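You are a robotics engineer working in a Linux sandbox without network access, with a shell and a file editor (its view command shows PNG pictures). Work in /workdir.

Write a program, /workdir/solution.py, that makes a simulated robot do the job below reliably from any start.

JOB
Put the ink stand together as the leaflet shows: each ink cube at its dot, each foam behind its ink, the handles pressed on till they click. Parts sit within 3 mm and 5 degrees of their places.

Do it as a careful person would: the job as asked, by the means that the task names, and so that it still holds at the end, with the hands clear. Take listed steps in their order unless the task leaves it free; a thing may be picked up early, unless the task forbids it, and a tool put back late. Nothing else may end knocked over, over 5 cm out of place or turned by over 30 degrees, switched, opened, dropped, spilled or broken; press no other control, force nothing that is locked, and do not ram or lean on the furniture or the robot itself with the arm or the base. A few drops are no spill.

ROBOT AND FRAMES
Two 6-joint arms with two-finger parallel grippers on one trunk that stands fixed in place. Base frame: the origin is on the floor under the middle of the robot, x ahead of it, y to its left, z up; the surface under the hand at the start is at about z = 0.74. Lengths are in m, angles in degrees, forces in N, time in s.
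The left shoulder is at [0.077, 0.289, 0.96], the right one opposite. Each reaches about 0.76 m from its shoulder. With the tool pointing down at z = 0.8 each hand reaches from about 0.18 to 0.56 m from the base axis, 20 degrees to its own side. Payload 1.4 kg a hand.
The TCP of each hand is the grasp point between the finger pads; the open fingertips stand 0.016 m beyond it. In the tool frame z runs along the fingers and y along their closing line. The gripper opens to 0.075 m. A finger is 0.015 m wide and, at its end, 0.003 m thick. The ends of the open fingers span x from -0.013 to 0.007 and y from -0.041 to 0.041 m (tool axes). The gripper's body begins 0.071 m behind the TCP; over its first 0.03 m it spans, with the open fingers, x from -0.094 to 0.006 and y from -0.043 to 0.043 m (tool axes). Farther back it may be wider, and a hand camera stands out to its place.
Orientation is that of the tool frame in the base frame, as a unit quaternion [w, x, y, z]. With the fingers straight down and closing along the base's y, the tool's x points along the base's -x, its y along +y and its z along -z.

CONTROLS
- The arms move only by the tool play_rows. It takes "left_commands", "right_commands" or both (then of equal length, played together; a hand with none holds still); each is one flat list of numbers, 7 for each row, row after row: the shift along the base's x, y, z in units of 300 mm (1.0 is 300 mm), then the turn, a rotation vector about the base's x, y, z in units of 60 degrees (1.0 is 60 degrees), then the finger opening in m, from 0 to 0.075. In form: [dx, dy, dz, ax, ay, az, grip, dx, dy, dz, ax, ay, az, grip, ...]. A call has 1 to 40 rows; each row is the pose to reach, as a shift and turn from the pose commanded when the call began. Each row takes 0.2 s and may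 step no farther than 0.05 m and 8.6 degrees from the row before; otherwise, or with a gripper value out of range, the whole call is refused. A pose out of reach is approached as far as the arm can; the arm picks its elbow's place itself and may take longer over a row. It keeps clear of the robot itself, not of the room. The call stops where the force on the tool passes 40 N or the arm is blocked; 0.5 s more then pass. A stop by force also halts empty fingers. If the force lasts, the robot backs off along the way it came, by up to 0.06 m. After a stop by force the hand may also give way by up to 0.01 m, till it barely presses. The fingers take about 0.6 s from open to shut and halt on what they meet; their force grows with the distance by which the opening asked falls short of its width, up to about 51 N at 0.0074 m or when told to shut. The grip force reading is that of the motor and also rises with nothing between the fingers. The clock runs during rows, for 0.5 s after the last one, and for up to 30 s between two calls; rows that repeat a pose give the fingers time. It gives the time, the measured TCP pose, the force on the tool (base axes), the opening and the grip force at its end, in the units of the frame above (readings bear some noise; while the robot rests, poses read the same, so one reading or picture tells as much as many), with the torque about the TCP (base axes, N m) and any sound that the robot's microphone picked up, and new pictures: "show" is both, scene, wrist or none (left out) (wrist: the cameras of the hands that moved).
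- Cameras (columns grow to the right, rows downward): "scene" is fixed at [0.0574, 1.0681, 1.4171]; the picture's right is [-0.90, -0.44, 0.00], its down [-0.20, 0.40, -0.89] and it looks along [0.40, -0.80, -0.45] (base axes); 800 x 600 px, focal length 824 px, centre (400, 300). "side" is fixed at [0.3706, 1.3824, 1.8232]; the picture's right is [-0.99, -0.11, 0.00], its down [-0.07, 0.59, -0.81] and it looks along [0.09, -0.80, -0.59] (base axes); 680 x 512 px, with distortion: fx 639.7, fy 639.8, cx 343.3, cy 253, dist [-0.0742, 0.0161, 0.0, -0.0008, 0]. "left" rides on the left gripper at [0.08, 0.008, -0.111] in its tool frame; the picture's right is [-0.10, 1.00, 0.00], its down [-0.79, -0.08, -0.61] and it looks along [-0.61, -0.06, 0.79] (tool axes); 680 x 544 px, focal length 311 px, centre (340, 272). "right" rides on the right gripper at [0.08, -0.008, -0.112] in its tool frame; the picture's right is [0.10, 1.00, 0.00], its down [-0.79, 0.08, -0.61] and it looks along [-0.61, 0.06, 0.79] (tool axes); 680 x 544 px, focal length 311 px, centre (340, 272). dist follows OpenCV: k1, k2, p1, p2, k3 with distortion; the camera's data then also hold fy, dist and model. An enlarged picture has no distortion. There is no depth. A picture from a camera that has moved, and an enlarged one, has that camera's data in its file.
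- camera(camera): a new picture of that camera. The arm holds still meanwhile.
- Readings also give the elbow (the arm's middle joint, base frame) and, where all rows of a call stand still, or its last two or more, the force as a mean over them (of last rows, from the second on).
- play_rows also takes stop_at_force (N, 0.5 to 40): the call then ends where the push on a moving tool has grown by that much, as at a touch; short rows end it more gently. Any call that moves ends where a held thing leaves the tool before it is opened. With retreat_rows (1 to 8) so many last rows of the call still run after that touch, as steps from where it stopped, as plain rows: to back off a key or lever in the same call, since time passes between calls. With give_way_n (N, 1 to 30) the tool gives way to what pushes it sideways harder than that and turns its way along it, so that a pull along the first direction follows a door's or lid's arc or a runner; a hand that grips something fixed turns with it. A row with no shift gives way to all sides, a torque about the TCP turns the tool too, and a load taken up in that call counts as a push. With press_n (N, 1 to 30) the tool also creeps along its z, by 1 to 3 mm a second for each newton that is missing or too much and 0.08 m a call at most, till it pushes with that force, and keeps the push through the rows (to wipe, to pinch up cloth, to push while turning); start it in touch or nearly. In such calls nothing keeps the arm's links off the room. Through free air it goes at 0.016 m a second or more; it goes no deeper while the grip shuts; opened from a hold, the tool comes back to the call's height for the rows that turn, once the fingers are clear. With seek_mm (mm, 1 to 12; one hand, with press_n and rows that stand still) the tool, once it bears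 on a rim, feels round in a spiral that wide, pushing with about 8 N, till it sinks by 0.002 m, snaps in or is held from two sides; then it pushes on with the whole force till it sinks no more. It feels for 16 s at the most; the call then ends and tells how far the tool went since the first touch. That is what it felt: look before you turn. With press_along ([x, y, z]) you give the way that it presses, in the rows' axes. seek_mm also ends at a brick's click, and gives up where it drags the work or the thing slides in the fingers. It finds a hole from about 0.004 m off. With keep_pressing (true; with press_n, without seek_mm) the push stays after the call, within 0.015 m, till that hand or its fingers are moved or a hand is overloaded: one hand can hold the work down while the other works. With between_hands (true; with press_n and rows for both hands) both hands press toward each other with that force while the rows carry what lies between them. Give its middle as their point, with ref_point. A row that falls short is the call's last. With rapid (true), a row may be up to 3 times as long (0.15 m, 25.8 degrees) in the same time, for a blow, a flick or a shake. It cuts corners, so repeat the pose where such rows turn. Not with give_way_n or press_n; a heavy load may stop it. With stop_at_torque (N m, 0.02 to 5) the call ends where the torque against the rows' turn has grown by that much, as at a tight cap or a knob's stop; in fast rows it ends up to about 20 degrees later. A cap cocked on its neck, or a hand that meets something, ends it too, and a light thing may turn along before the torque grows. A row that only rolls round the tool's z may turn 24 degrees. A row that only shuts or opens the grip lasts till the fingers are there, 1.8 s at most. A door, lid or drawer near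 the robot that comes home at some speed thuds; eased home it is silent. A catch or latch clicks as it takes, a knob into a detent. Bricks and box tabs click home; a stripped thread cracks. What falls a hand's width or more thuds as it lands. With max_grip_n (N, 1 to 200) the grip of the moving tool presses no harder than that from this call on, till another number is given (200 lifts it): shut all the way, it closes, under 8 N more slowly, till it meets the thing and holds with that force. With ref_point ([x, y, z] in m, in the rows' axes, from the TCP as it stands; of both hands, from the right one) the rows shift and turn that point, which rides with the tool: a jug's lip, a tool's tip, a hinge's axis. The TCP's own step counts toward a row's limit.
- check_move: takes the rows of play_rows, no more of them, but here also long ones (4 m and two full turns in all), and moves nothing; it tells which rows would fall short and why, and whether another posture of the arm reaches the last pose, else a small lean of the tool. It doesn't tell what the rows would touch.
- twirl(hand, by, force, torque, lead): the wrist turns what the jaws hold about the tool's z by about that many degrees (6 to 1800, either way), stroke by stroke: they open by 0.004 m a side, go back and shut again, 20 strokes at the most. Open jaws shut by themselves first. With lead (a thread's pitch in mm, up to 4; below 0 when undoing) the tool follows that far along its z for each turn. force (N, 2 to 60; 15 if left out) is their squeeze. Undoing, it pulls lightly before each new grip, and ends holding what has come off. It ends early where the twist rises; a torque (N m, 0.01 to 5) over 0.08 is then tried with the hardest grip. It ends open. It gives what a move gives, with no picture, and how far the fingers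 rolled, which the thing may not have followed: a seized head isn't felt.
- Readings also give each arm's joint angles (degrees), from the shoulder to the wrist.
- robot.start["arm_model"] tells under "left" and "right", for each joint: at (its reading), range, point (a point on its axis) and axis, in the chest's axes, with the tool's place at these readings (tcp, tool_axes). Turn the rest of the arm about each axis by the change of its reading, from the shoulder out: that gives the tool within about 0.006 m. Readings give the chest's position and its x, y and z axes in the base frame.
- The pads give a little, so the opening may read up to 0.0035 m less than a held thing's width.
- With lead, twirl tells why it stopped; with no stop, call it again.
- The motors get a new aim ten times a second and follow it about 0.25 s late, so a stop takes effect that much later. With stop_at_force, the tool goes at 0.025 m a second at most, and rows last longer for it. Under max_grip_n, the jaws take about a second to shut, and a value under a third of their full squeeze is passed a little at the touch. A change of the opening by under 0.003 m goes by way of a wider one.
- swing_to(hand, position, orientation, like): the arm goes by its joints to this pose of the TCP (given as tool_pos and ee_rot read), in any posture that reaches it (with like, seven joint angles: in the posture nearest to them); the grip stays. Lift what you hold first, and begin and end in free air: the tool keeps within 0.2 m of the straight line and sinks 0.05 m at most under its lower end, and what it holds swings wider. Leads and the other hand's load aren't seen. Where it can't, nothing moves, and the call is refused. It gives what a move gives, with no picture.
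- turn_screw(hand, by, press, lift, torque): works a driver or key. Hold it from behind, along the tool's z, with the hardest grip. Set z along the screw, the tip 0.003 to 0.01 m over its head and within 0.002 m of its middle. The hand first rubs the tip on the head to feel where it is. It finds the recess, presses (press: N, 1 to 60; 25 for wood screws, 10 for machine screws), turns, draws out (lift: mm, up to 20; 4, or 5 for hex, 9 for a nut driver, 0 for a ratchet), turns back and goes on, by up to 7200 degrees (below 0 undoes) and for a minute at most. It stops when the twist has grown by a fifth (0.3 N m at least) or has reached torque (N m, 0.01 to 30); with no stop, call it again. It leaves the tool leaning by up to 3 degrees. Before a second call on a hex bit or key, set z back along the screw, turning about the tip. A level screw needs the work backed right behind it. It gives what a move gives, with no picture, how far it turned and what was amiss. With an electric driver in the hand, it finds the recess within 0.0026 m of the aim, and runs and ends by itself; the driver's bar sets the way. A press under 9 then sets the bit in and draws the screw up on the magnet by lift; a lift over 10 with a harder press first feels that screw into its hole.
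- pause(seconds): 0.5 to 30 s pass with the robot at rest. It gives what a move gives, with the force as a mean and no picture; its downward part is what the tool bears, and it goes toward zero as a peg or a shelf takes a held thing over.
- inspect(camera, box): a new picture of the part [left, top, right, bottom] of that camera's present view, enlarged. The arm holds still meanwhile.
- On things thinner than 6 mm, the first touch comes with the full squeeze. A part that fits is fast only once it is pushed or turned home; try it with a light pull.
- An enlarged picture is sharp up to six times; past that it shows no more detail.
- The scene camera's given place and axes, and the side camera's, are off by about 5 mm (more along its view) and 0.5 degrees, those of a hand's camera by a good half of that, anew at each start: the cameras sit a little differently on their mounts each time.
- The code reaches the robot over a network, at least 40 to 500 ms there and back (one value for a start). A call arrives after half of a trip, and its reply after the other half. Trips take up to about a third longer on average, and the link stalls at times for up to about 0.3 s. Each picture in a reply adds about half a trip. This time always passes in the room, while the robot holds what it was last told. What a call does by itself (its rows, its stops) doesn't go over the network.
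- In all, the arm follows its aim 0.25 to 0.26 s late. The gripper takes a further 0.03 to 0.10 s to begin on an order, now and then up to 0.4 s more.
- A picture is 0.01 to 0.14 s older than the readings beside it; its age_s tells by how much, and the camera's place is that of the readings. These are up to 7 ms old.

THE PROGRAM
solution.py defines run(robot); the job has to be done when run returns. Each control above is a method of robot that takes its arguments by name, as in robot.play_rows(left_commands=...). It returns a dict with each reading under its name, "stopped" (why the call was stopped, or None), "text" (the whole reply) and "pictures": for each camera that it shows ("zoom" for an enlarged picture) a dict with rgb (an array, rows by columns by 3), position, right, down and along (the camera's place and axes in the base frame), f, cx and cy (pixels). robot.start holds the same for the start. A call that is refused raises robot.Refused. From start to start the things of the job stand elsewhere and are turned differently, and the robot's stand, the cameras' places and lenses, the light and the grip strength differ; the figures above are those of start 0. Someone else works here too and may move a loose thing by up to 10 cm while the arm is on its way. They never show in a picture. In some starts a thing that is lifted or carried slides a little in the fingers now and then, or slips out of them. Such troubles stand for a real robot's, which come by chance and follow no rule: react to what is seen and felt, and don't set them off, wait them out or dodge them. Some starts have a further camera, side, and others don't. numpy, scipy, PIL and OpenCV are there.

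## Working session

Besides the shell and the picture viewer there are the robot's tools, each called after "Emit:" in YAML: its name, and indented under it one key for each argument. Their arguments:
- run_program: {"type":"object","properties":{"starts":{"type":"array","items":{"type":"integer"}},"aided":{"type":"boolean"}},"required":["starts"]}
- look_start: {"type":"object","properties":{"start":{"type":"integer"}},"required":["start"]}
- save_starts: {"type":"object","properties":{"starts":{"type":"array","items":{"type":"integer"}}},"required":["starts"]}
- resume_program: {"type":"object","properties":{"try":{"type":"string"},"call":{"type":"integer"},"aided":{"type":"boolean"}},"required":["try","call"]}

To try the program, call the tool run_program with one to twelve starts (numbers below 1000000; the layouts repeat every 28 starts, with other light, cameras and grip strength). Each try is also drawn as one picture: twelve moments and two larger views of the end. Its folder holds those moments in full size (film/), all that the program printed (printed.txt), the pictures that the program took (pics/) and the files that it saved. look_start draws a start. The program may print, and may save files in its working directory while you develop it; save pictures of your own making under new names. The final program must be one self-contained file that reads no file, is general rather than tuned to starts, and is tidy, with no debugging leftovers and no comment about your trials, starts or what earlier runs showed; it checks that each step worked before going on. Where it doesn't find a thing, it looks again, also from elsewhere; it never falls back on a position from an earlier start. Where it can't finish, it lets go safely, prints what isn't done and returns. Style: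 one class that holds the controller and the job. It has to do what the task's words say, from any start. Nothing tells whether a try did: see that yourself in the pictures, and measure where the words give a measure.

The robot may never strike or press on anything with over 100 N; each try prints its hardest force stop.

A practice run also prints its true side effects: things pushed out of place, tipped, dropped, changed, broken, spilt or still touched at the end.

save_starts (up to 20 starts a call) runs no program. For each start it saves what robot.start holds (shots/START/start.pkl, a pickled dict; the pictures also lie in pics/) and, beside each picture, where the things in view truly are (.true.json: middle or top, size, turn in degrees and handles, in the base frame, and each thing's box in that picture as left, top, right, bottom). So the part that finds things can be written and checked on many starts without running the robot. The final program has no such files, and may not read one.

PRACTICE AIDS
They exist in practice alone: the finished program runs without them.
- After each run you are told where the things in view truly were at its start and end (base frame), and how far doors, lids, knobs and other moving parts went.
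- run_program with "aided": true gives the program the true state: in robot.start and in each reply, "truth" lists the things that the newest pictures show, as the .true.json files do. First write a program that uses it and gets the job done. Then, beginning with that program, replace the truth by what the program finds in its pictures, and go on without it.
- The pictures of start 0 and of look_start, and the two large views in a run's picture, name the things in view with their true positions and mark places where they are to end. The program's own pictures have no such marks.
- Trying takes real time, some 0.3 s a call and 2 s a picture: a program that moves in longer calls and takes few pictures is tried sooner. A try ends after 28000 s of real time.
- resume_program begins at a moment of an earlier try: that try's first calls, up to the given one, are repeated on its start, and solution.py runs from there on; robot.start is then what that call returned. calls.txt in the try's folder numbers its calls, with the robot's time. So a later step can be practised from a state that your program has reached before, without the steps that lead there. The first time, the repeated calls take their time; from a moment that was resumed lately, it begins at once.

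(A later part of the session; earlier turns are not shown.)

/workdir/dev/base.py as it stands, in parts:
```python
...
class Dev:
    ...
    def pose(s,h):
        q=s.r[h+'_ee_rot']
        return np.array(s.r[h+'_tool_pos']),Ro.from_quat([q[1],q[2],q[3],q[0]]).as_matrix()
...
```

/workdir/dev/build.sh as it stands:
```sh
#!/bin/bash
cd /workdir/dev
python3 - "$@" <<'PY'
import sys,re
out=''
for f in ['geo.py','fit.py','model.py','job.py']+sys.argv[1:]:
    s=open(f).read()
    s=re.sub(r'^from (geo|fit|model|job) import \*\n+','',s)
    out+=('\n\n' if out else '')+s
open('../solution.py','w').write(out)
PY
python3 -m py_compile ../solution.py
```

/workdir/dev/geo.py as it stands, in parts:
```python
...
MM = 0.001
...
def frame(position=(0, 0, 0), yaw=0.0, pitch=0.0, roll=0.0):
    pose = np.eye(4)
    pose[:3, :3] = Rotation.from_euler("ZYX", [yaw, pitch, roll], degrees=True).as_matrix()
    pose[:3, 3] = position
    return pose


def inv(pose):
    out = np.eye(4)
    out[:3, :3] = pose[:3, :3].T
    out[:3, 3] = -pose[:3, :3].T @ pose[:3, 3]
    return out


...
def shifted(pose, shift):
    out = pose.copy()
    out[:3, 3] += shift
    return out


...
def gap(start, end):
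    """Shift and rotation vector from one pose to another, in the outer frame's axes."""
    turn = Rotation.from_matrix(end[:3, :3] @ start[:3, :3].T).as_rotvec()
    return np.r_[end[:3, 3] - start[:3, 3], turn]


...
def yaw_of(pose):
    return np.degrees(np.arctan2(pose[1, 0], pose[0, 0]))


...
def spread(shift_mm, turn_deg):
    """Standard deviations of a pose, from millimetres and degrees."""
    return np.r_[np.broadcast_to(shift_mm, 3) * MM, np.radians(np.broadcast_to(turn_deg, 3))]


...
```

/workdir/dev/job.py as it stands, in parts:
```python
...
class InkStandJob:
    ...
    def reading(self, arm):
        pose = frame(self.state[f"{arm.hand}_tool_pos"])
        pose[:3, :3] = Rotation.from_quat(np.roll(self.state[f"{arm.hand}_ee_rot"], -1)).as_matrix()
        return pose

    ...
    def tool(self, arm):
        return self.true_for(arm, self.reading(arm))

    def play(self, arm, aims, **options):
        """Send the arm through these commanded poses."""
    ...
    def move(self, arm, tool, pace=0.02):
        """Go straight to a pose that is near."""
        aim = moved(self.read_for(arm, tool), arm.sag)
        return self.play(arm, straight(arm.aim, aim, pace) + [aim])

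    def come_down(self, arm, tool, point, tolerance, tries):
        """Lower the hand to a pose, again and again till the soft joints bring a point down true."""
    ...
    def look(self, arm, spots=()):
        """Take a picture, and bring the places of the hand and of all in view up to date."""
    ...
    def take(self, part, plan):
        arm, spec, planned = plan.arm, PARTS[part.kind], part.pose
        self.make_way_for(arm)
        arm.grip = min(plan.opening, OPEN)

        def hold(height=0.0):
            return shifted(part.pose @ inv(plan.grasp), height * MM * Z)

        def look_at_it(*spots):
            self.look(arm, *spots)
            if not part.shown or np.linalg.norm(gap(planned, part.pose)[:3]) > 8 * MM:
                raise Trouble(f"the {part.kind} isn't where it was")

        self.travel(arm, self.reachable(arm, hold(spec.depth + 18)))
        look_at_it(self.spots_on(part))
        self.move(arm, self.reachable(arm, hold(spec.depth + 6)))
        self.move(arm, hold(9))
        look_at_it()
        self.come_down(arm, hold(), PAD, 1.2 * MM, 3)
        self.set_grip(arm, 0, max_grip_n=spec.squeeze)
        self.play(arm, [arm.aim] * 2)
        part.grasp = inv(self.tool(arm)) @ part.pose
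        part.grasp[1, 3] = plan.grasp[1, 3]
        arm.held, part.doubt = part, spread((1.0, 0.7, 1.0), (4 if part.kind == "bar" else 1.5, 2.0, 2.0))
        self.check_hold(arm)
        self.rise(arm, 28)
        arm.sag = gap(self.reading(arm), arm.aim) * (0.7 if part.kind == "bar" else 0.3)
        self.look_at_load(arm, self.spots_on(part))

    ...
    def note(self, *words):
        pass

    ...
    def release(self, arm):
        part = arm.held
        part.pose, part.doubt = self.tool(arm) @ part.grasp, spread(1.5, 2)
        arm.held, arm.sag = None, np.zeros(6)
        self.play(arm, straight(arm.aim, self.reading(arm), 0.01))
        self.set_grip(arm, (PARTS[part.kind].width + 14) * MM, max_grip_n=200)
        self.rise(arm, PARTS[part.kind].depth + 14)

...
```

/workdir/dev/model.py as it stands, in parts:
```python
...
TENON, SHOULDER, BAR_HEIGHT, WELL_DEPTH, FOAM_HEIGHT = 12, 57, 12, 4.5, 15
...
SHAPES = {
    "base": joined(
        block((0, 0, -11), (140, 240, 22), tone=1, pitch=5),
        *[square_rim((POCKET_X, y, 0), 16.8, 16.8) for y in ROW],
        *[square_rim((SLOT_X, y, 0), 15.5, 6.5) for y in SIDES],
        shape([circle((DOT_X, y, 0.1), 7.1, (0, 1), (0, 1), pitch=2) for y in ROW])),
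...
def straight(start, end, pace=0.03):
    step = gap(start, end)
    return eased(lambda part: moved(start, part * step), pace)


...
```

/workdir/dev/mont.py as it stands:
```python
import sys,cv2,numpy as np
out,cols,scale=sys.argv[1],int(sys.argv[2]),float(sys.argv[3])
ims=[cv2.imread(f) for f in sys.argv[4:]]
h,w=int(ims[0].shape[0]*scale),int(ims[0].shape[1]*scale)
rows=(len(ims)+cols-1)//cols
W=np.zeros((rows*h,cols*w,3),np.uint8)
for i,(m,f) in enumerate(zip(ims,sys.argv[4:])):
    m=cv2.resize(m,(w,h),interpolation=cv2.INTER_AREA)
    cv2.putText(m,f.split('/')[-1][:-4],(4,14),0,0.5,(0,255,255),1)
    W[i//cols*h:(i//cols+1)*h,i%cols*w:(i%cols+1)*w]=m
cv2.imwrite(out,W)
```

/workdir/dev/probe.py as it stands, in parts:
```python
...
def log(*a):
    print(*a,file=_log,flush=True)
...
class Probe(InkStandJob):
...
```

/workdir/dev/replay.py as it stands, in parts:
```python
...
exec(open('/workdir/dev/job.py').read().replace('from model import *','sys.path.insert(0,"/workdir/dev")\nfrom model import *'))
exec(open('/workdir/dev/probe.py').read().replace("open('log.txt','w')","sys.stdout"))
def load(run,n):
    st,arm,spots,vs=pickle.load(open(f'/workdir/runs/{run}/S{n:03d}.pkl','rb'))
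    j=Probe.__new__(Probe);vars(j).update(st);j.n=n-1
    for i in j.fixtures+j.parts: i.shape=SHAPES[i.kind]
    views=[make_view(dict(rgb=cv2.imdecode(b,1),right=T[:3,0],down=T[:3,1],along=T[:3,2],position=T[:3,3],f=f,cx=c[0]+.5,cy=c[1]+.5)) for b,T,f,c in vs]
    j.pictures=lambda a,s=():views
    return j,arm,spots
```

View /workdir/pics/m.jpg

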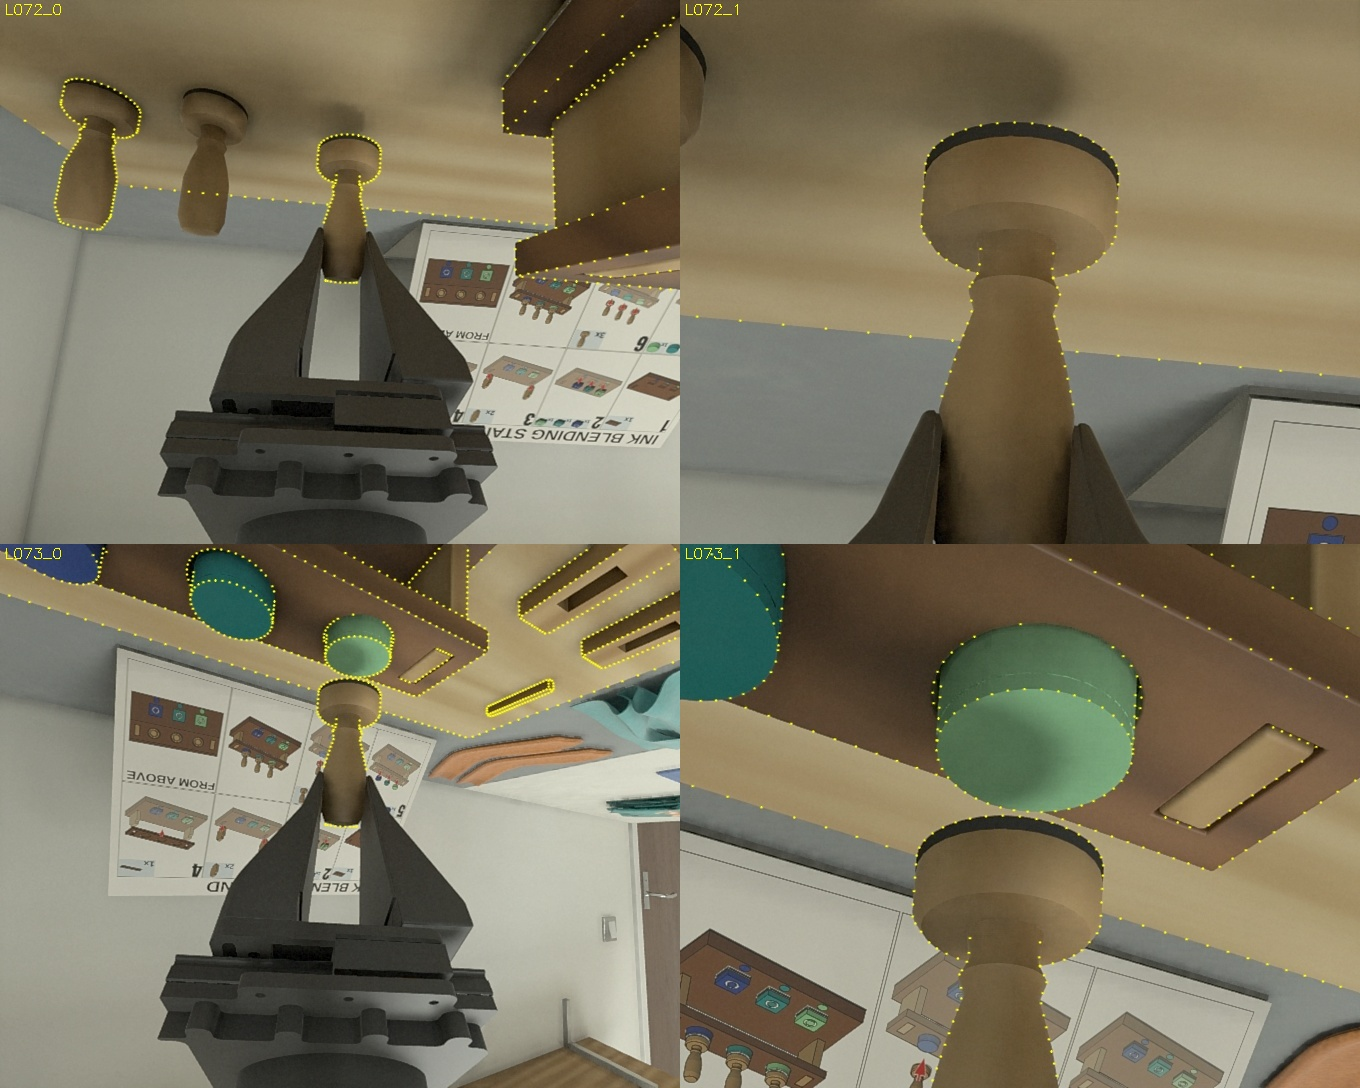

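```bash
cd /workdir/dev; grep -n "rides" job.py; head -40 ../runs/014_start0/log.txt | cut -c1-200; tail -5 ../runs/014_start0/calls.txt; cat x4.py
```

```text
188:        fingers = [Record(**{**vars(finger), "rides": False}) for finger in gripper(np.eye(4), self.opening(arm))[:2]]
342:        kit = Record(shape=joined(SHAPES["base"], SHAPES["board"]), blind=0, rides=False)
  play#1 t=4.9 l n=15 read 269.8 331.6 950.3 lag [-0.2 1.7 0.3 | 0.3 0.3 0.0] dq -0.14 0.28 -0.27 0.29 0.38 -0.14 op 75.0 F [1.5, -1.1, 1.4] 
  play#2 t=7.6 r n=10 read 441.6 -109.3 961.6 lag [-2.9 0.6 1.5 | 0.2 0.1 0.0] dq 0.14 -0.61 0.61 0.01 -0.22 0.17 op 75.0 F [-1.2, -0.4, 0.0] 
calib right True [0.5 -1.2 -0.8 | 0.0 -0.0 -0.0]
look1 #5 r cpu=2.2 surprise [-1.7 -8.9 2.3 | 1.8 -1.8 -3.0] boa0.73/111 bas0.85/309 sto0.48/73
spot cube cpu=1.2 
      (486.9 -135.1 749.0 | 0.3 0.0 -0.0) 1.00/41 (array([29., 47., 99.], dtype=float32), 226) 
      (468.2 -279.1 749.0 | -0.1 0.0 0.0) 1.00/46 (array([20., 75., 68.], dtype=float32), 174) 
      (468.6 -211.0 749.0 | -0.2 0.0 0.0) 0.90/44 (array([ 75., 118.,  74.], dtype=float32), 119)
spot foam cpu=0.3 
      (533.3 -279.4 749.0 | -0.2 -0.0 -0.0) 0.91/16 (array([64., 99., 61.], dtype=float32), 116) 
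      (533.5 -211.3 749.0 | -0.2 0.0 0.0) 0.90/15 (array([26., 37., 73.], dtype=float32), 226) 
      (533.7 -143.2 749.0 | -0.2 0.0 -0.0) 0.89/15 (array([28., 97., 92.], dtype=float32), 176)
spot handle cpu=0.4 
      (601.3 -266.5 749.0 | -0.2 0.0 -0.0) 0.92/23 (array([102.,  79.,  46.], dtype=float32), 36) 
      (598.8 -143.5 749.0 | -0.2 0.0 0.0) 0.82/23 (array([127., 100.,  61.], dtype=float32), 37)
spot upright cpu=0.0
spot bar cpu=0.0 
      (605.6 263.7 759.0 | -0.4 -0.0 -0.0) 0.81/113 (array([105.,  73.,  46.], dtype=float32), 28)
  play#6 t=16.8 r n=17 read 271.6 -330.2 949.6 lag [0.1 0.2 0.4 | -0.1 -0.3 -0.2] dq 0.07 -0.27 0.12 -0.15 0.08 0.28 op 75.0 F [1.1, 1.4, 0.5] 
  play#7 t=20.5 l n=15 read 448.1 173.8 962.8 lag [0.1 0.2 2.6 | -0.0 0.0 -0.1] dq -0.06 0.06 -0.67 0.63 -0.10 -0.18 op 75.0 F [-0.9, 0.8, -0.5] 
calib left True [0.5 -0.2 0.5 | -0.0 -0.0 0.0]
look2 #10 l cpu=2.7 surprise [0.7 -11.7 -0.1 | 0.4 0.2 -0.6] boa0.75/98 bas0.86/307 sto0.78/134 cub0.97/42 foa0.77/13 foa0.79/16 han0.94/21 han0.90/25 bar0.83/157
spot handle cpu=0.4
spot upright cpu=0.0 
      (491.0 312.3 751.0 | 0.2 0.0 0.0) 0.76/43 (array([151., 124.,  81.], dtype=float32), 38) 
      (490.5 232.3 751.0 | -0.3 0.0 0.0) 0.67/39 (array([140., 115.,  72.], dtype=float32), 38)
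PLAN right cost 0.16 lean 10 roll -0 turn 0 (1.7 0.0 25.5 | 180.0 -10.0 -180.0)
  play#11 t=28.4 l n=15 read 269.7 328.7 947.4 lag [-0.3 -0.6 -1.2 | 0.2 0.2 0.4] dq 0.20 0.15 0.18 -0.13 0.20 0.59 op 75.0 F [0.9, 0.3, 0.5] 
  play#12 t=33.3 r n=20 read 485.8 -127.4 804.7 lag [0.1 -0.9 1.9 | 0.3 0.2 0.1] dq -0.22 -0.17 -0.12 0.31 -0.36 -0.26 op 48.0 F [-2.1, -1.4, 0.5] 
look3 #14 r cpu=0.3 surprise [-0.4 -2.8 -1.2 | -0.1 -0.2 -0.1] boa1.00/45 bas0.81/186 cub0.93/174 cub0.94/70 cub0.97/75 foa0.93/25 foa0.78/32 foa0.92/73 han0.94/27 han0.92/21 bar0.87/35
  play#15 t=35.5 r n=2 read 486.8 -124.2 793.6 lag [1.6 -1.5 2.2 | 0.3 -0.3 -0.2] dq -0.29 -0.34 0.11 -0.13 -0.13 -0.03 op 48.0 F [-8.0, -3.3, 0.1] 
  play#16 t=36.6 r n=2 read 485.3 -122.7 784.4 lag [0.2 -0.1 3.4 | 0.2 -0.3 -0.0] dq -0.05 -0.65 0.40 -0.10 -0.11 -0.02 op 48.0 F [-0.2, -0.1, 1.1] 
look4 #17 r cpu=0.3 surprise [0.1 -0.1 -0.0 | -0.1 0.0 -0.1] boa1.00/40 bas0.79/152 cub0.87/68 cub0.71/37 cub0.82/78 foa0.96/28 foa0.84/18 foa0.95/19 han0.88/27 han0.91/12 bar0.84/28
  play#18 t=39.0 r n=5 read 485.7 -123.0 774.1 lag [1.1 -0.4 2.1 | 0.2 -0.4 0.1] dq -0.11 -0.43 0.30 -0.30 -0.08 -0.24 op 48.0 F [0.8, 1.0, -0.3] 
 * miss [-1.4 0.1 -0.9 | -0.0 0.4 -0.1]
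  play#19 t=40.6 r n=5 read 485.0 -122.7 775.1 lag [1.5 -0.2 3.8 | 0.1 -0.4 0.2] dq -0.06 -0.53 0.08 -0.03 0.01 -0.31 op 48.0 F [-0.1, 0.2, -0.1] 
 * miss [-0.7 -0.2 -1.9 | 0.1 0.2 -0.1]
  play#20 t=42.4 r n=1 read 483.9 -123.3 772.5 lag [0.4 -0.8 1.2 | -0.1 0.0 -0.0] dq -0.07 -0.06 -0.18 0.27 0.08 -0.08 op 31.2 F [-2.3, -1.4, 1.2] {'max_grip_n': 25}
  play#21 t=43.4 r n=2 read 483.9 -123.1 772.7 lag [0.4 -0.6 1.4 | -0.1 -0.1 -0.0] dq -0.04 -0.17 -0.01 0.12 0.12 -0.05 op 31.2 F [-1.0, -0.2, -0.2] 
  play#22 t=45.2 r n=5 read 480.5 -123.6 793.4 lag [-2.4 -0.6 -4.4 | -0.1 0.4 0.0] dq 0.01 0.22 0.65 -0.44 -0.09 -0.01 op 31.2 F [0.7, 0.0, -1.1] 
329 457.8 s camera
330 458.0 s inspect
331 462.8 s play_rows
332 463.0 s camera
333 463.2 s inspect
def run(robot):
    j=Probe(robot);j.survey()
    up=sorted((p for p in j.parts if p.kind=='upright'),key=lambda p:p.pose[1,3])
    part=up[0];off=frame(np.array((SLOT_X,102,-TENON))*MM)
    plan=j.plan(part,j.base.pose@off,j.base);j.note('plan',plan);j.take(part,plan);arm=plan.arm
    target=lambda h:shifted(j.base.pose@off@plan.turn,h*MM*Z)
    spots=[(target(22)[:3,3],48*MM)]
    j.travel(arm,j.reachable(arm,target(26)@inv(part.grasp)));j.look(arm,spots);part.doubt=IN_HAND
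    left=lambda:gap(target(0),j.tool(arm)@part.grasp)
    def go(aim,pace=.004): j.play(arm,straight(arm.aim,aim,pace)+[aim])
    for mode in('push','spiral','seek'):
      for k,d in enumerate([(0,0),(1.5,0),(0,1.5),(-1.5,0),(0,-1.5),(1.5,1.5),(-2,-2)]):
        d=np.r_[d,0]*MM
        j.move(arm,shifted(target(16),d)@inv(part.grasp),.01);j.look(arm,spots)
        m=gap(part.pose,shifted(target(12),d));m[2]-=.002
        go(moved(arm.aim,m));a=left()
        try:
          if mode=='push':
            go(shifted(arm.aim,-.015*Z))
          elif mode=='spiral':
            go(shifted(arm.aim,-.004*Z));c=arm.aim
            t=np.arange(1,37);r=np.minimum(t/30,1)*.006
            j.play(arm,[shifted(c,(q*np.cos(w),q*np.sin(w),0)) for q,w in zip(r,t*np.pi/4)]+[c,c])
          else:
            r=j.call('play_rows',**{arm.hand+'_commands':[0,0,0,0,0,0,0]*3},press_n=5,press_along=[0,0,-1],seek_mm=4)
            arm.aim=j.reading(arm)
        except Trouble as e: log('ERR',e)
        b=left();j.look(arm,spots)
        log('RES',mode,d*1000,'land',f6(a),'after',f6(b),'seen',f6(gap(target(0),part.pose)),j.state[arm.hand+'_wrist_force'],j.state['time_s'])
        go(shifted(j.reading(arm),.022*Z),.01)
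        arm.sag=np.zeros(6)
```

```bash
cd /workdir/runs/014_start0; grep -n "held cube\|^look\|PLAN\|left \[" log.txt | sed -n 1,75p | cut -c1-150
```

```text
4:look1 #5 r cpu=2.2 surprise [-1.7 -8.9 2.3 | 1.8 -1.8 -3.0] boa0.73/111 bas0.85/309 sto0.48/73
22:look2 #10 l cpu=2.7 surprise [0.7 -11.7 -0.1 | 0.4 0.2 -0.6] boa0.75/98 bas0.86/307 sto0.78/134 cub0.97/42 foa0.77/13 foa0.79/16 han0.94/21 han0.90
27:PLAN right cost 0.16 lean 10 roll -0 turn 0 (1.7 0.0 25.5 | 180.0 -10.0 -180.0)
30:look3 #14 r cpu=0.3 surprise [-0.4 -2.8 -1.2 | -0.1 -0.2 -0.1] boa1.00/45 bas0.81/186 cub0.93/174 cub0.94/70 cub0.97/75 foa0.93/25 foa0.78/32 foa0.
33:look4 #17 r cpu=0.3 surprise [0.1 -0.1 -0.0 | -0.1 0.0 -0.1] boa1.00/40 bas0.79/152 cub0.87/68 cub0.71/37 cub0.82/78 foa0.96/28 foa0.84/18 foa0.95/
41:look5 #24 r cpu=0.3 surprise [-0.3 -0.1 -0.4 | 0.0 0.0 0.1] boa1.00/47 bas0.81/185 cub0.94/138 cub0.85/59 cub0.96/75 foa0.90/26 foa0.80/33 foa1.00/
42:     held cube [0.2 0.2 -0.7 | 0.1 0.6 0.2] (481.6 -135.5 769.8 | 0.2 1.4 -0.3)
44:look6 #27 r cpu=0.3 surprise [-0.3 -0.0 0.0 | -0.2 0.0 -0.0] boa0.72/53 bas0.84/412 sto0.84/32 cub0.93/136 cub0.73/35 foa0.77/23 foa0.79/21 han0.93
45:     held cube [0.1 -0.0 0.1 | 0.1 0.3 -0.1] (459.4 -26.1 791.8 | 0.1 -0.1 0.2)
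47:look7 #30 r cpu=0.3 surprise [0.9 -0.1 0.6 | 0.0 -0.1 -0.1] boa0.83/52 bas0.87/396 sto0.79/23 cub0.92/133 cub0.65/26 foa0.77/24 foa0.81/22 han0.94/
48:     held cube [-0.2 0.1 0.2 | -0.1 -0.1 0.0] (461.3 -26.7 781.2 | -0.4 -0.5 0.2)
54: * left [0.1 -0.4 3.0 | -0.2 0.2 -0.2]
58:look8 #38 r cpu=0.3 surprise [-0.8 0.7 -0.8 | -0.0 -0.0 0.1] boa0.81/54 bas0.88/370 sto0.80/23 cub0.90/143 cub0.79/43 foa0.77/23 foa0.82/21 han0.91
60:PLAN right cost 0.64 lean 20 roll -0 turn 0 (4.7 0.0 25.7 | -180.0 -20.1 -179.9)
62:look9 #41 r cpu=0.3 surprise [0.5 1.2 -0.3 | 0.2 -0.0 0.0] boa0.83/60 bas0.91/60 cub0.84/173 cub0.92/88 foa0.97/72 foa0.85/23 foa0.83/21 han0.96/24
65:look10 #44 r cpu=0.2 surprise [0.5 -0.4 0.2 | 0.0 0.0 -0.0] boa0.74/40 bas0.90/56 cub0.73/66 cub0.92/67 foa0.91/21 foa0.83/22 han0.96/19
71:look11 #50 r cpu=0.3 surprise [-0.2 -0.3 -0.3 | 0.0 0.0 -0.0] boa0.81/53 bas0.91/60 cub0.86/136 cub0.97/87 foa1.00/19 foa0.79/30 foa0.82/21 han0.93
72:     held cube [0.0 -0.0 -0.3 | 0.2 0.3 -0.3] (465.1 -279.4 771.7 | -0.4 1.2 -0.2)
74:look12 #53 r cpu=0.5 surprise [0.4 -0.4 0.9 | 0.1 0.2 -0.2] boa0.85/65 bas0.82/448 sto0.93/61 cub0.95/79 cub0.88/134 foa0.68/9 foa0.78/23 han0.95/3
75:     held cube [-0.0 -0.0 0.2 | 0.1 0.1 -0.1] (460.3 32.1 794.0 | -0.2 0.1 0.5)
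78:look13 #56 r cpu=0.3 surprise [-0.3 -0.0 0.4 | -0.0 -0.0 0.0] boa0.79/61 bas0.83/428 sto0.92/55 cub0.88/82 cub0.91/132 foa0.78/23 han0.95/36 bar0.8
79:     held cube [-0.2 -0.0 0.2 | 0.0 -0.0 -0.0] (460.1 31.5 778.3 | -0.6 -0.1 0.2)
91: * left [-0.2 0.2 0.6 | 0.1 -0.2 0.2]
95:look14 #67 r cpu=0.3 surprise [-0.0 -0.3 -0.4 | -0.0 0.0 -0.1] boa0.80/61 bas0.84/414 sto0.91/59 cub0.90/81 cub0.89/140 foa0.71/9 foa0.80/23 han0.9
97:PLAN right cost 1.96 lean 35 roll 0 turn 0 (9.2 -0.0 24.5 | -180.0 -35.1 180.0)
99:look15 #70 r cpu=0.3 surprise [-1.0 0.6 1.5 | 0.1 -0.0 0.0] boa0.70/73 bas0.89/96 cub0.41/9 cub0.73/167 foa0.89/50 foa0.93/63 foa0.89/56 han1.00/15
102:look16 #73 r cpu=0.2 surprise [-0.2 -0.1 0.2 | 0.1 -0.0 0.0] boa1.00/70 bas0.87/86 cub0.76/59 foa0.99/18 foa0.97/14 foa0.95/11
108:look17 #79 r cpu=0.4 surprise [-0.2 0.2 0.0 | -0.0 0.1 -0.1] boa0.96/76 bas0.88/89 cub0.71/84 foa0.84/52 foa0.18/24 foa0.86/66 han0.94/17
109:     held cube [4.1 -0.1 7.7 | -0.3 25.4 -0.5] (467.0 -212.1 763.8 | -0.1 26.0 -0.1)
111:look18 #82 r cpu=1.0 surprise [0.7 -1.3 0.4 | 0.3 0.1 -0.1] boa0.42/19 bas0.70/377 sto0.90/91 cub0.47/52 cub0.69/70 cub0.70/84 han0.96/20 bar0.80/
112:     held cube [0.6 1.4 -1.1 | -0.1 0.5 -0.1] (459.8 91.4 792.6 | 0.0 0.6 0.7)
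115:look19 #85 r cpu=0.9 surprise [0.3 -0.1 -0.2 | 0.1 -0.1 0.1] boa0.65/20 bas0.72/318 sto0.87/85 cub0.58/51 cub0.67/65 cub0.56/84 han0.93/15 bar0.73
117:     held cube [-0.4 -0.1 0.5 | 0.4 -0.9 -0.3] (459.9 92.4 778.1 | -0.4 -1.0 -0.3)
121: * left [4.1 3.2 9.2 | 0.6 -1.4 -0.5]
122:look20 #89 r cpu=0.8 surprise [-0.7 1.5 0.5 | -0.0 -0.1 0.1] boa0.83/18 bas0.74/280 sto0.81/86 cub0.75/40 cub0.78/49 cub0.68/66 han0.82/13 bar0.73
123:     held cube [-1.8 -0.7 5.1 | -0.1 0.8 1.7] (468.1 96.1 769.8 | -1.4 -0.6 2.1)
127: * left [4.7 3.7 9.6 | 0.9 -1.2 -0.8]
128:look21 #93 r cpu=0.3 surprise [0.2 -0.5 -0.2 | 0.0 0.0 -0.1] boa0.89/18 bas0.76/276 sto0.83/88 cub0.77/39 cub0.77/50 cub0.73/66 han0.89/12 bar0.77
129:     held cube [-0.2 0.5 0.0 | 0.1 -0.1 -0.5] (464.4 95.6 770.5 | -1.0 -1.2 0.5)
137: * left [4.1 3.1 9.2 | 0.8 -1.1 -0.1]
138:look22 #99 r cpu=0.4 surprise [-0.4 0.4 0.2 | 0.0 0.0 0.1] boa1.00/18 bas0.73/233 sto0.78/89 cub0.69/39 cub0.69/46 cub0.93/110 han0.89/12 bar0.75/
139:     held cube [-1.6 -0.8 -12.6 | 0.1 -25.3 -0.6] (452.7 94.5 777.8 | 0.0 -26.4 0.2)
145: * left [0.2 0.4 2.7 | 0.1 -0.2 -0.0]
149:look23 #107 r cpu=1.1 surprise [0.1 -1.2 -0.9 | -0.1 0.1 -0.0] boa0.69/71 bas0.75/349 sto0.85/122 cub0.85/53 cub0.74/78 cub0.76/132 foa1.00/8 han0
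155:PLAN left cost 2.09 lean 35 roll 0 turn 0 (26.9 -0.2 49.4 | 180.0 -35.4 179.7)
158:look24 #111 l cpu=0.5 surprise [-1.1 0.0 0.4 | 0.1 0.2 -0.1] boa1.00/61 bas0.93/128 sto0.89/220 cub1.00/46 bar0.83/280 upr0.75/68 upr0.90/161
162:look25 #114 l cpu=0.2 surprise [0.3 -0.2 -0.4 | -0.0 -0.1 0.0] boa0.91/47 bas0.92/119 sto0.93/148 cub0.68/28 bar0.94/102 upr0.77/68 upr0.85/63
170:look26 #121 l cpu=0.3 surprise [-0.3 -0.9 -0.2 | 0.1 0.0 -0.1] boa1.00/61 bas0.92/140 sto0.93/226 cub0.79/43 bar0.83/280 upr0.72/66 upr0.52/101
173:look27 #124 l cpu=0.5 surprise [1.4 0.1 -3.4 | 0.5 0.1 0.2] boa0.95/56 bas0.56/133 cub0.96/38 cub1.00/21 foa0.90/10 foa0.75/28 foa0.83/46 han0.91/
177:look28 #127 l cpu=0.3 surprise [0.1 0.1 0.0 | -0.0 0.1 -0.0] boa0.95/61 bas0.60/115 cub0.97/53 cub1.00/31 foa0.83/8 foa0.75/28 foa0.85/49 han0.94/
186: * left [0.5 0.0 6.1 | 0.1 0.1 0.1]
190:look29 #136 l cpu=0.5 surprise [-2.1 -0.9 -0.8 | -0.1 -0.0 -0.2] boa0.94/53 bas0.93/93 cub0.95/26 cub0.87/10 foa0.95/13 foa0.76/27 foa0.86/49 han0
194:PLAN left cost 0.16 lean 10 roll -0 turn 0 (7.0 0.1 55.5 | -180.0 -9.9 -179.8)
196:look30 #139 l cpu=0.4 surprise [0.4 -1.2 0.4 | 0.0 -0.0 -0.1] boa0.78/55 bas0.85/98 sto0.91/218 bar0.82/136 upr0.82/160
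200:look31 #142 l cpu=0.2 surprise [0.2 0.4 0.1 | 0.0 0.0 0.1] boa0.76/45 bas0.94/76 sto0.93/165 bar0.84/106 upr0.82/58
208:look32 #149 l cpu=0.3 surprise [0.1 1.1 -0.4 | 0.0 -0.0 0.1] boa0.65/52 bas0.92/84 sto0.95/217 bar0.70/127 upr0.88/92
211:look33 #152 l cpu=0.5 surprise [0.4 0.7 0.4 | 0.0 -0.0 0.1] boa1.00/45 bas0.89/182 sto0.84/172 cub0.90/11 cub0.91/58 cub1.00/57 han0.97/15 bar0.77
215:look34 #155 l cpu=0.3 surprise [0.2 0.6 -0.5 | -0.1 0.2 -0.0] boa1.00/43 bas0.88/161 sto0.84/192 cub1.00/59 cub1.00/61 han1.00/13 bar0.75/229 upr0
226: * left [-0.0 0.2 0.4 | 0.3 0.1 -0.1]
230:look35 #165 l cpu=0.3 surprise [-0.5 -1.2 0.4 | 0.0 -0.1 -0.1] boa1.00/46 bas0.87/185 sto0.84/176 cub0.84/22 cub0.88/56 cub0.96/56 han0.97/19 bar0
233:PLAN left cost 4.05 lean 10 roll 9 turn 0 (-19.8 -0.8 18.7 | 88.4 -8.8 -169.8)
235:look36 #168 l cpu=0.3 surprise [2.3 -1.7 1.5 | -0.1 -0.2 0.0] boa1.00/24 bas0.68/18 sto0.91/192 bar0.84/317
238:look37 #171 l cpu=0.2 surprise [-0.4 -1.5 -0.2 | -0.0 -0.0 -0.0] boa1.00/21 sto0.95/153 bar0.79/162
244:look38 #177 l cpu=0.5 surprise [-0.2 0.3 -0.8 | -0.0 0.2 -0.0] boa1.00/27 bas0.47/12 sto0.95/164 bar0.79/257
247:look39 #181 l cpu=0.9 surprise [-0.3 0.7 0.3 | 0.0 0.0 -0.0] boa1.00/25 bas0.90/176 cub0.80/99 cub0.98/122 bar0.70/335
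250:look40 #185 l cpu=0.3 surprise [0.1 0.4 -0.1 | -0.0 -0.0 0.1] boa1.00/24 bas0.91/179 cub0.79/101 cub0.99/122 bar0.68/323
265: * left [1.0 -0.4 0.0 | -0.2 -0.2 0.1]
269:look41 #198 l cpu=0.5 surprise [-0.7 -1.7 0.1 | 0.1 -0.0 -0.1] boa1.00/22 bas0.91/176 cub0.82/102 cub0.98/120 han0.96/57 bar0.87/343 upr0.83/30 up
271:PLAN right cost 2.94 lean 40 roll -0 turn 45 (8.6 0.0 21.4 | -180.0 -40.0 -180.0)
274:look42 #202 r cpu=0.4 surprise [0.6 -0.9 0.5 | -0.1 -0.0 -0.2] boa0.79/58 bas0.67/9 foa0.90/98 foa0.85/44 foa0.86/32 han0.97/94 han0.98/41
277:look43 #205 r cpu=0.2 surprise [-0.1 0.3 -0.2 | 0.1 -0.1 0.0] boa0.97/39 foa0.88/29 foa0.80/30 foa0.87/33 han0.95/39 han0.91/42
283:look44 #211 r cpu=0.3 surprise [-0.4 0.7 -0.1 | -0.1 0.0 -0.0] boa0.94/62 bas0.64/11 foa0.78/62 foa0.84/48 foa0.88/31 han0.95/34 han0.97/41
286:look45 #214 r cpu=0.4 surprise [-0.4 -2.9 0.9 | -0.4 -0.3 -0.2] boa0.90/83 bas1.00/27 sto0.88/257 cub0.98/43 foa0.82/61 bar0.82/293 upr0.82/61
291:look46 #217 r cpu=0.4 surprise [0.2 -0.4 0.2 | 0.1 0.1 0.0] boa0.88/81 bas0.97/40 sto0.85/216 cub0.99/51 foa0.77/61 bar0.71/284 upr0.79/49
301: * left [2.2 1.4 1.6 | 0.7 -0.8 -0.0]
```

```bash
cd /workdir/runs/014_start0; python3 ../../dev/mont.py /workdir/pics/m.jpg 3 0.8 L015_1.jpg L017_1.jpg L018_1.jpg L019_1.jpg L020_1.jpg L022_1.jpg
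```

```text
(no output)
```

View /workdir/pics/m.jpg

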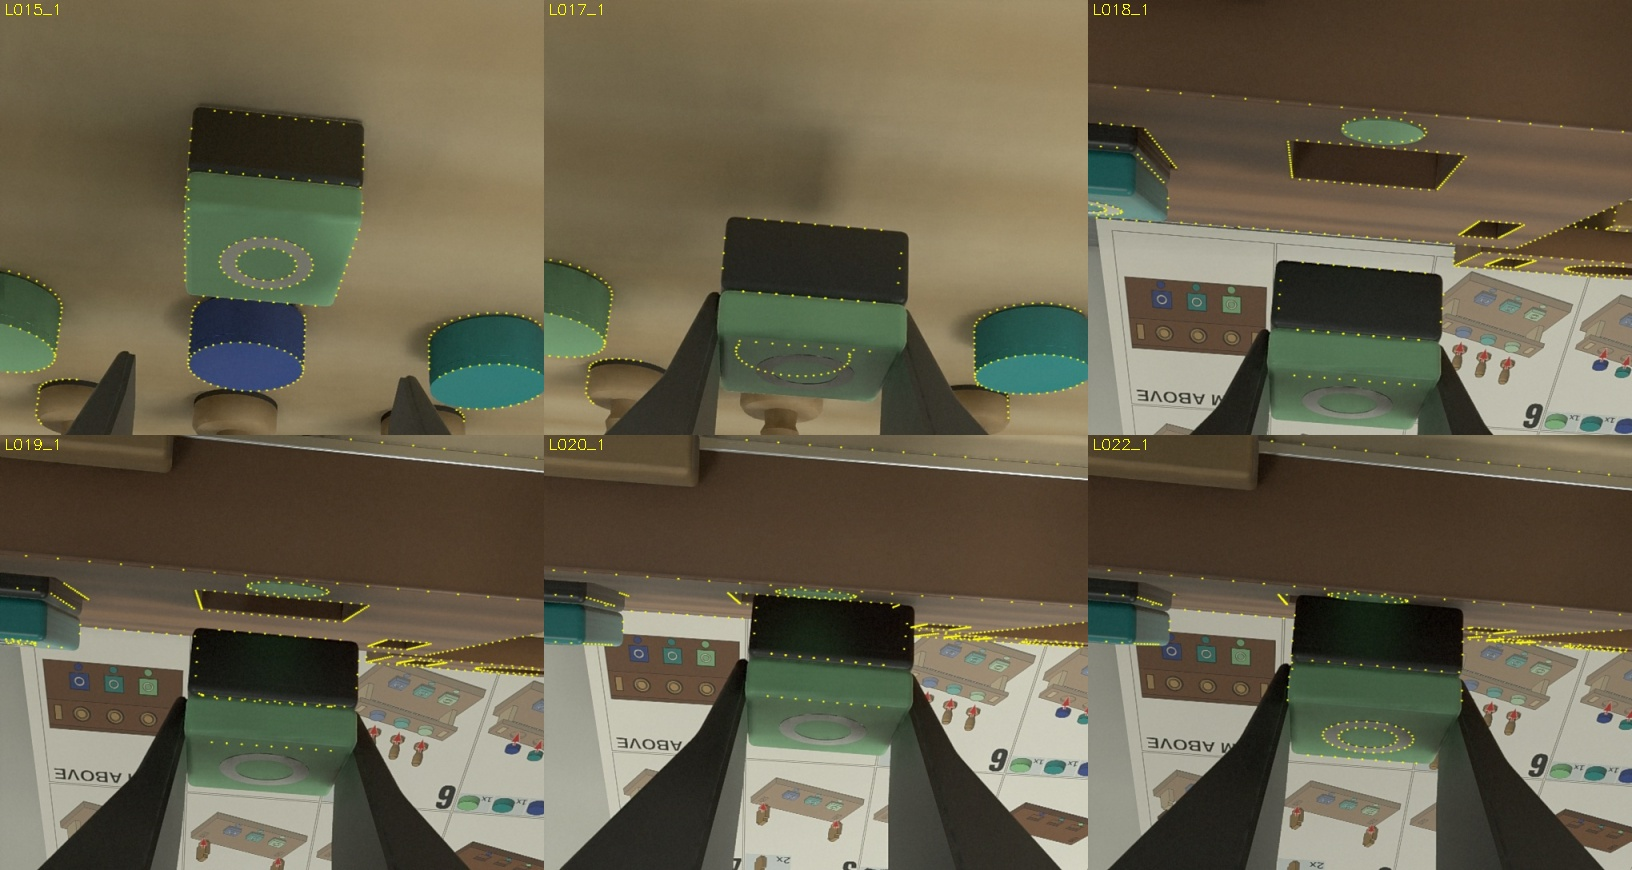

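```bash
cd /workdir/dev; cat > t15.py <<'E'
import pickle,numpy as np,glob
np.set_printoptions(precision=3,suppress=True,linewidth=150)
for f in sorted(glob.glob('../runs/*/moves.pkl')):
    m=pickle.load(open(f,'rb'))
    for hand in('right','left'):
        r=[x for x in m if x[0]==hand and len(x)>5]
        if len(r)<20: continue
        dq=np.radians(np.array([x[1][-1]-x[3] for x in r]));tau=np.array([x[5] for x in r])
        k=[(dq[:,i]@tau[:,i])/(dq[:,i]@dq[:,i]) for i in range(6)]
        c=[np.corrcoef(dq[:,i],tau[:,i])[0,1] for i in range(6)]
        print(f,hand,len(r),np.array(k),np.array(c),np.degrees(dq).std(0),tau.std(0))
E
python3 t15.py; grep -n "left \[" -B3 ../runs/014_start0/log.txt | grep play | cut -c1-200 | head -50
```

```text
../runs/013_start0/moves.pkl right 44 [-18.47  -24.563  -0.942 -24.223  -1.26   -6.995] [-0.184 -0.254 -0.02  -0.318 -0.008 -0.308] [0.127 0.312 0.493 0.411 0.159 0.151] [0.234 0.438 0.644 0.55  0.089 0.063]
../runs/014_start0/moves.pkl right 137 [ -2.838 -25.083 -16.007   0.182 -11.886  -1.855] [ 0.038 -0.332 -0.192 -0.003 -0.331 -0.133] [0.109 0.41  0.501 0.39  0.203 0.14 ] [0.304 0.536 0.719 0.564 0.137 0.06 ]
../runs/014_start0/moves.pkl left 58 [-35.236 -30.927 -11.102   0.055   1.527  -1.768] [-0.238 -0.296 -0.21   0.148  0.019 -0.031] [0.111 0.369 0.548 0.503 0.157 0.145] [0.293 0.676 0.828 0.648 0.097 0.112]
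51-  play#32 t=55.0 r n=5 read 456.3 -17.6 797.7 lag [1.2 0.1 3.0 | 0.1 -0.3 -0.2] dq -0.04 -0.30 -0.13 0.13 0.11 0.11 op 31.2 F [0.8, -0.2, 1.6] 
53-  play#33 t=56.9 r n=6 read 456.2 -17.8 787.9 lag [1.1 -0.1 8.2 | 0.1 -0.2 -0.2] dq -0.08 -0.65 -0.67 1.10 0.04 0.09 op 31.2 F [0.2, -0.3, 2.7] 
88-  play#61 t=93.3 r n=5 read 455.6 41.3 798.9 lag [-0.1 -1.4 2.1 | 0.2 -0.1 0.0] dq -0.12 -0.73 0.94 -0.43 -0.08 -0.12 op 31.2 F [0.6, -0.4, -0.7] 
90-  play#62 t=95.2 r n=6 read 455.8 42.1 788.1 lag [0.1 -0.6 6.3 | 0.4 -0.2 0.2] dq -0.10 -1.14 0.78 -0.11 -0.19 -0.24 op 31.2 F [-1.7, -0.3, 0.9] 
118-  play#86 t=125.6 r n=5 read 441.0 102.5 799.3 lag [-0.3 -0.9 2.6 | -0.0 -0.1 0.1] dq -0.03 -0.55 0.49 -0.13 -0.05 -0.22 op 31.5 F [-1.4, -2.4, 1.3] 
120-  play#87 t=127.5 r n=6 read 444.9 105.8 794.4 lag [3.6 2.4 12.7 | 0.8 -1.3 -0.3] dq -0.01 -1.15 -0.12 -0.28 0.69 -0.27 op 31.5 F [-0.2, -2.7, 2.8] 
124-  play#90 t=131.0 r n=7 read 436.2 102.3 797.8 lag [-0.5 -0.4 1.7 | 0.2 0.1 -0.3] dq 0.01 -0.29 0.03 0.49 0.06 0.44 op 31.5 F [0.5, -0.5, -0.8] 
126-  play#91 t=132.9 r n=6 read 440.6 105.7 795.0 lag [3.9 3.0 13.9 | 1.0 -1.3 -0.7] dq 0.01 -1.12 -0.55 0.33 0.88 0.21 op 31.5 F [-0.8, -0.6, 1.9] 
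134-  play#96 t=139.3 r n=5 read 436.2 101.8 798.3 lag [-0.2 0.4 1.6 | -0.2 -0.2 -0.1] dq 0.13 -0.02 -0.32 0.45 0.40 0.03 op 31.5 F [0.0, -0.6, 0.9] 
136-  play#97 t=141.2 r n=6 read 439.8 104.5 794.7 lag [3.4 3.1 13.0 | 0.8 -1.2 -0.3] dq 0.04 -1.13 -0.31 -0.04 0.67 -0.20 op 31.5 F [-2.5, -3.4, 2.7] 
142-  play#101 t=147.8 r n=5 read 455.9 100.8 797.1 lag [-0.1 0.6 2.1 | 0.1 -0.2 -0.1] dq 0.09 -0.30 0.17 -0.06 0.15 0.14 op 31.5 F [0.2, -0.7, 0.4] 
144-  play#102 t=149.7 r n=6 read 455.9 101.5 787.7 lag [-0.1 1.3 7.7 | 0.1 -0.3 -0.1] dq 0.16 -0.68 -0.37 0.80 0.26 0.18 op 31.5 F [-1.1, -0.2, 2.2] 
183-  play#130 t=192.6 l n=5 read 519.0 -58.6 825.8 lag [0.1 0.0 1.9 | -0.1 0.1 -0.1] dq -0.07 -0.10 -0.26 0.34 -0.24 -0.07 op 11.7 F [-2.0, 2.6, 0.3] 
185-  play#131 t=194.7 l n=7 read 519.2 -58.9 818.2 lag [0.3 -0.3 11.3 | -0.1 0.1 0.0] dq -0.03 -0.40 -1.85 2.34 -0.11 0.08 op 11.7 F [-0.5, -1.7, 5.4] 
223-  play#159 t=231.9 l n=6 read 522.7 144.6 829.0 lag [-0.3 0.9 1.2 | -0.1 0.0 0.2] dq -0.12 -0.23 0.18 0.07 -0.06 0.09 op 11.4 F [0.1, -0.2, -0.6] 
225-  play#160 t=234.0 l n=7 read 523.3 144.7 814.6 lag [0.3 1.0 3.8 | 0.1 0.0 0.1] dq -0.11 -0.17 -0.54 0.76 0.04 -0.02 op 11.4 F [0.6, -0.2, 1.7] 
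262-  play#191 t=279.5 l n=5 read 526.3 68.5 846.6 lag [-0.8 0.8 -0.9 | -0.0 0.5 0.1] dq -0.13 0.30 -0.44 0.59 -0.30 0.07 op 54.3 F [1.2, -0.5, -0.3] 
264-  play#192 t=281.6 l n=7 read 526.9 67.5 832.2 lag [-0.2 -0.2 1.7 | -0.2 0.4 0.2] dq -0.09 0.20 -0.82 0.84 -0.34 0.21 op 54.3 F [1.0, -0.5, 0.6] 
298-  play#220 t=322.6 r n=6 read 521.5 95.1 850.0 lag [1.1 -0.5 1.2 | 0.1 -0.1 -0.2] dq -0.10 -0.05 -0.11 0.02 0.03 0.13 op 30.9 F [0.6, 0.5, 0.5] 
300-  play#221 t=324.1 r n=4 read 523.9 96.9 845.4 lag [3.5 1.3 6.1 | 0.9 -0.9 -0.2] dq -0.14 -0.64 0.40 -1.05 -0.02 0.11 op 31.2 F [1.3, 0.6, 0.7] 
336-  play#246 t=356.6 r n=5 read 518.0 38.9 849.8 lag [1.2 -0.3 2.5 | 0.4 -0.1 0.2] dq -0.20 -0.27 0.02 -0.09 -0.40 -0.24 op 30.9 F [0.9, -0.2, 0.5] 
338-  play#247 t=358.0 r n=4 read 520.2 40.4 845.9 lag [3.4 1.2 8.1 | 0.9 -0.7 0.1] dq -0.21 -0.67 -0.23 -0.25 -0.33 -0.17 op 30.9 F [1.1, 1.5, 1.9] 
367-  play#272 t=391.0 r n=5 read 522.8 -25.4 851.6 lag [1.3 -0.7 2.7 | 0.1 -0.3 -0.2] dq -0.11 -0.29 -0.01 -0.04 0.08 0.10 op 31.5 F [1.2, 0.5, 0.6] 
369-  play#273 t=392.6 r n=4 read 523.8 -24.7 845.9 lag [2.3 0.0 6.5 | 0.3 -0.7 -0.2] dq -0.09 -0.68 -0.07 -0.07 0.13 0.10 op 31.5 F [1.1, 1.1, 1.1] 
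419-  play#312 t=437.1 r n=6 read 515.5 -17.4 856.0 lag [0.6 -0.7 0.5 | 0.4 -0.2 -0.1] dq -0.17 -0.77 1.40 -1.05 -0.24 -0.04 op 30.9 F [0.6, 1.0, 0.6] 
421-  play#313 t=438.6 r n=4 read 517.3 -16.8 851.1 lag [2.4 -0.1 5.1 | 0.6 -0.6 -0.3] dq -0.20 -0.56 0.00 -0.20 -0.15 0.11 op 30.9 F [-0.2, 0.1, 1.2] 
```

```bash
cd /workdir/dev; python3 - <<'E'
s=open('job.py').read()
s=s.replace("""        arm.held, part.doubt = part, spread((1.0""","""        part.rides = True
        arm.held, part.doubt = part, spread((1.0""")
s=s.replace("""        arm.held, arm.sag = None, np.zeros(6)
""","""        arm.held, arm.sag, part.rides = None, np.zeros(6), False
""")
open('job.py','w').write(s)
s=open('probe.py').read()
s+='''def restore(robot,run,n):
    st,arm,spots,vs=pickle.load(open(f'/workdir/runs/{run}/S{n:03d}.pkl','rb'))
    j=Probe.__new__(Probe);vars(j).update(st);j.robot=robot;j.state.update(robot.start);j.moves=[]
    for i in j.fixtures+j.parts: i.shape=SHAPES[i.kind]
    return j,arm,spots
'''
open('probe.py','w').write(s)
E
cat > x5.py <<'E'
def run(robot):
    j,arm,spots=restore(robot,'014_start0',73)
    part=arm.held;part.rides=True
    foam=max((p for p in j.parts if p.kind=='foam'),key=lambda p:p.pose[1,3])
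    j.look(arm,spots)
    turn=frame(yaw=yaw_of(part.pose))
    target=lambda h:frame(foam.pose[:3,3]+(FOAM_HEIGHT+h)*MM*Z)@turn
    j.move(arm,target(7)@inv(part.grasp),.01);j.look(arm,spots)
    j.come_down(arm,target(2.5)@inv(part.grasp),part.grasp[:3,3],.6*MM,4)
    log('CALLS',j.calls)
    t0=target(0)
    for k in range(14):
        aim=shifted(arm.aim,-4*MM*Z)
        r=j.play(arm,straight(arm.aim,aim,.005)+[aim]*3)
        j.note('left',gap(t0,j.tool(arm)@part.grasp))
        if k%3==2: j.look(arm,spots)
        if 'click' in r['text']: print(r['text']);break
    j.look(arm,spots)
    j.play(arm,straight(arm.aim,shifted(j.reading(arm),.002*Z),.005))
    j.look(arm,spots)
    j.release(arm);j.look(arm,spots)
E
./build.sh probe.py x5.py
```

```text
(no output)
```

Emit:
resume_program:
  try: "014_start0"
  call: 333

```text
start 0: the program crashed; ended at 494 s after 27 calls; force stops 0; side effects: is handle0 is still touched; picture: runs/015_start0/film.png
truly, at the start (base frame, m): beech upright middle [0.49, 0.245, 0.785], turned -90.0 degrees; beech upright middle [0.49, 0.325, 0.785], turned -90.0 degrees; well bar middle [0.605, 0.277, 0.765], turned -90.0 degrees; mint green ink cube middle [0.47, -0.198, 0.76], turned -90.0 degrees; mint green blending foam middle [0.535, -0.266, 0.756], turned -90.0 degrees; teal ink cube middle [0.47, -0.266, 0.76], turned -90.0 degrees; teal blending foam middle [0.535, -0.13, 0.756], turned -90.0 degrees; blue ink cube middle [0.488, -0.122, 0.76], turned -89.0 degrees; blue blending foam middle [0.535, -0.198, 0.756], turned -90.0 degrees; beech handle middle [0.6, -0.13, 0.78], turned -90.0 degrees; beech handle middle [0.6, -0.198, 0.78], turned -90.0 degrees; beech handle middle [0.603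, -0.253, 0.78], turned 138.0 degrees; ink stand base middle [0.492, 0.045, 0.76], turned -90.0 degrees; ink project board middle [0.565, 0.045, 0.751], turned -90.0 degrees
truly, at the end (base frame, m): beech upright middle [0.529, -0.053, 0.795], turned -90.0 degrees; beech upright middle [0.529, 0.151, 0.795], turned -90.0 degrees; well bar middle [0.531, 0.052, 0.824], turned -90.0 degrees; mint green ink cube middle [0.461, 0.105, 0.772], turned -90.0 degrees; mint green blending foam middle [0.532, 0.113, 0.832], turned -43.0 degrees; teal ink cube middle [0.461, 0.045, 0.772], turned -90.0 degrees; teal blending foam middle [0.531, 0.053, 0.832], turned -97.0 degrees; blue ink cube middle [0.461, -0.015, 0.772], turned -90.0 degrees; blue blending foam middle [0.532, -0.008, 0.832], turned -83.0 degrees; beech handle middle [0.534, 0.113, 0.871], turned -66.0 degrees; beech handle middle [0.6, -0.198, 0.78], turned -90.0 degrees; beech handle middle [0.603, -0.253, 0.78], turned 138.0 degrees; ink stand base middle [0.492, 0.045, 0.76], turned -90.0 degrees; ink project board middle [0.565, 0.045, 0.751], turned -90.0 degrees; ink stand leaflet middle [0.855, 0.17, 0.873], turned -90.0 degrees; teal tea towel middle [0.507, 0.557, 0.749], its own corners [[0.405, 0.679, 0.741], [0.416, 0.435, 0.741], [0.596, 0.432, 0.742], [0.607, 0.677, 0.741]], 53% lying open
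Traceback (most recent call last):
  File "solution.py", line 1382, in run
    if k%3==2: j.look(arm,spots)
               ~~~~~~^^^^^^^^^^^
  File "solution.py", line 1341, in look
    try: sight=super().look(arm,spots)
               ~~~~~~~~~~~~^^^^^^^^^^^
  File "solution.py", line 924, in look
    raise Trouble(f"the {arm.hand} camera doesn't show the stand")
<run_path>.Trouble: the right camera doesn't show the stand
```

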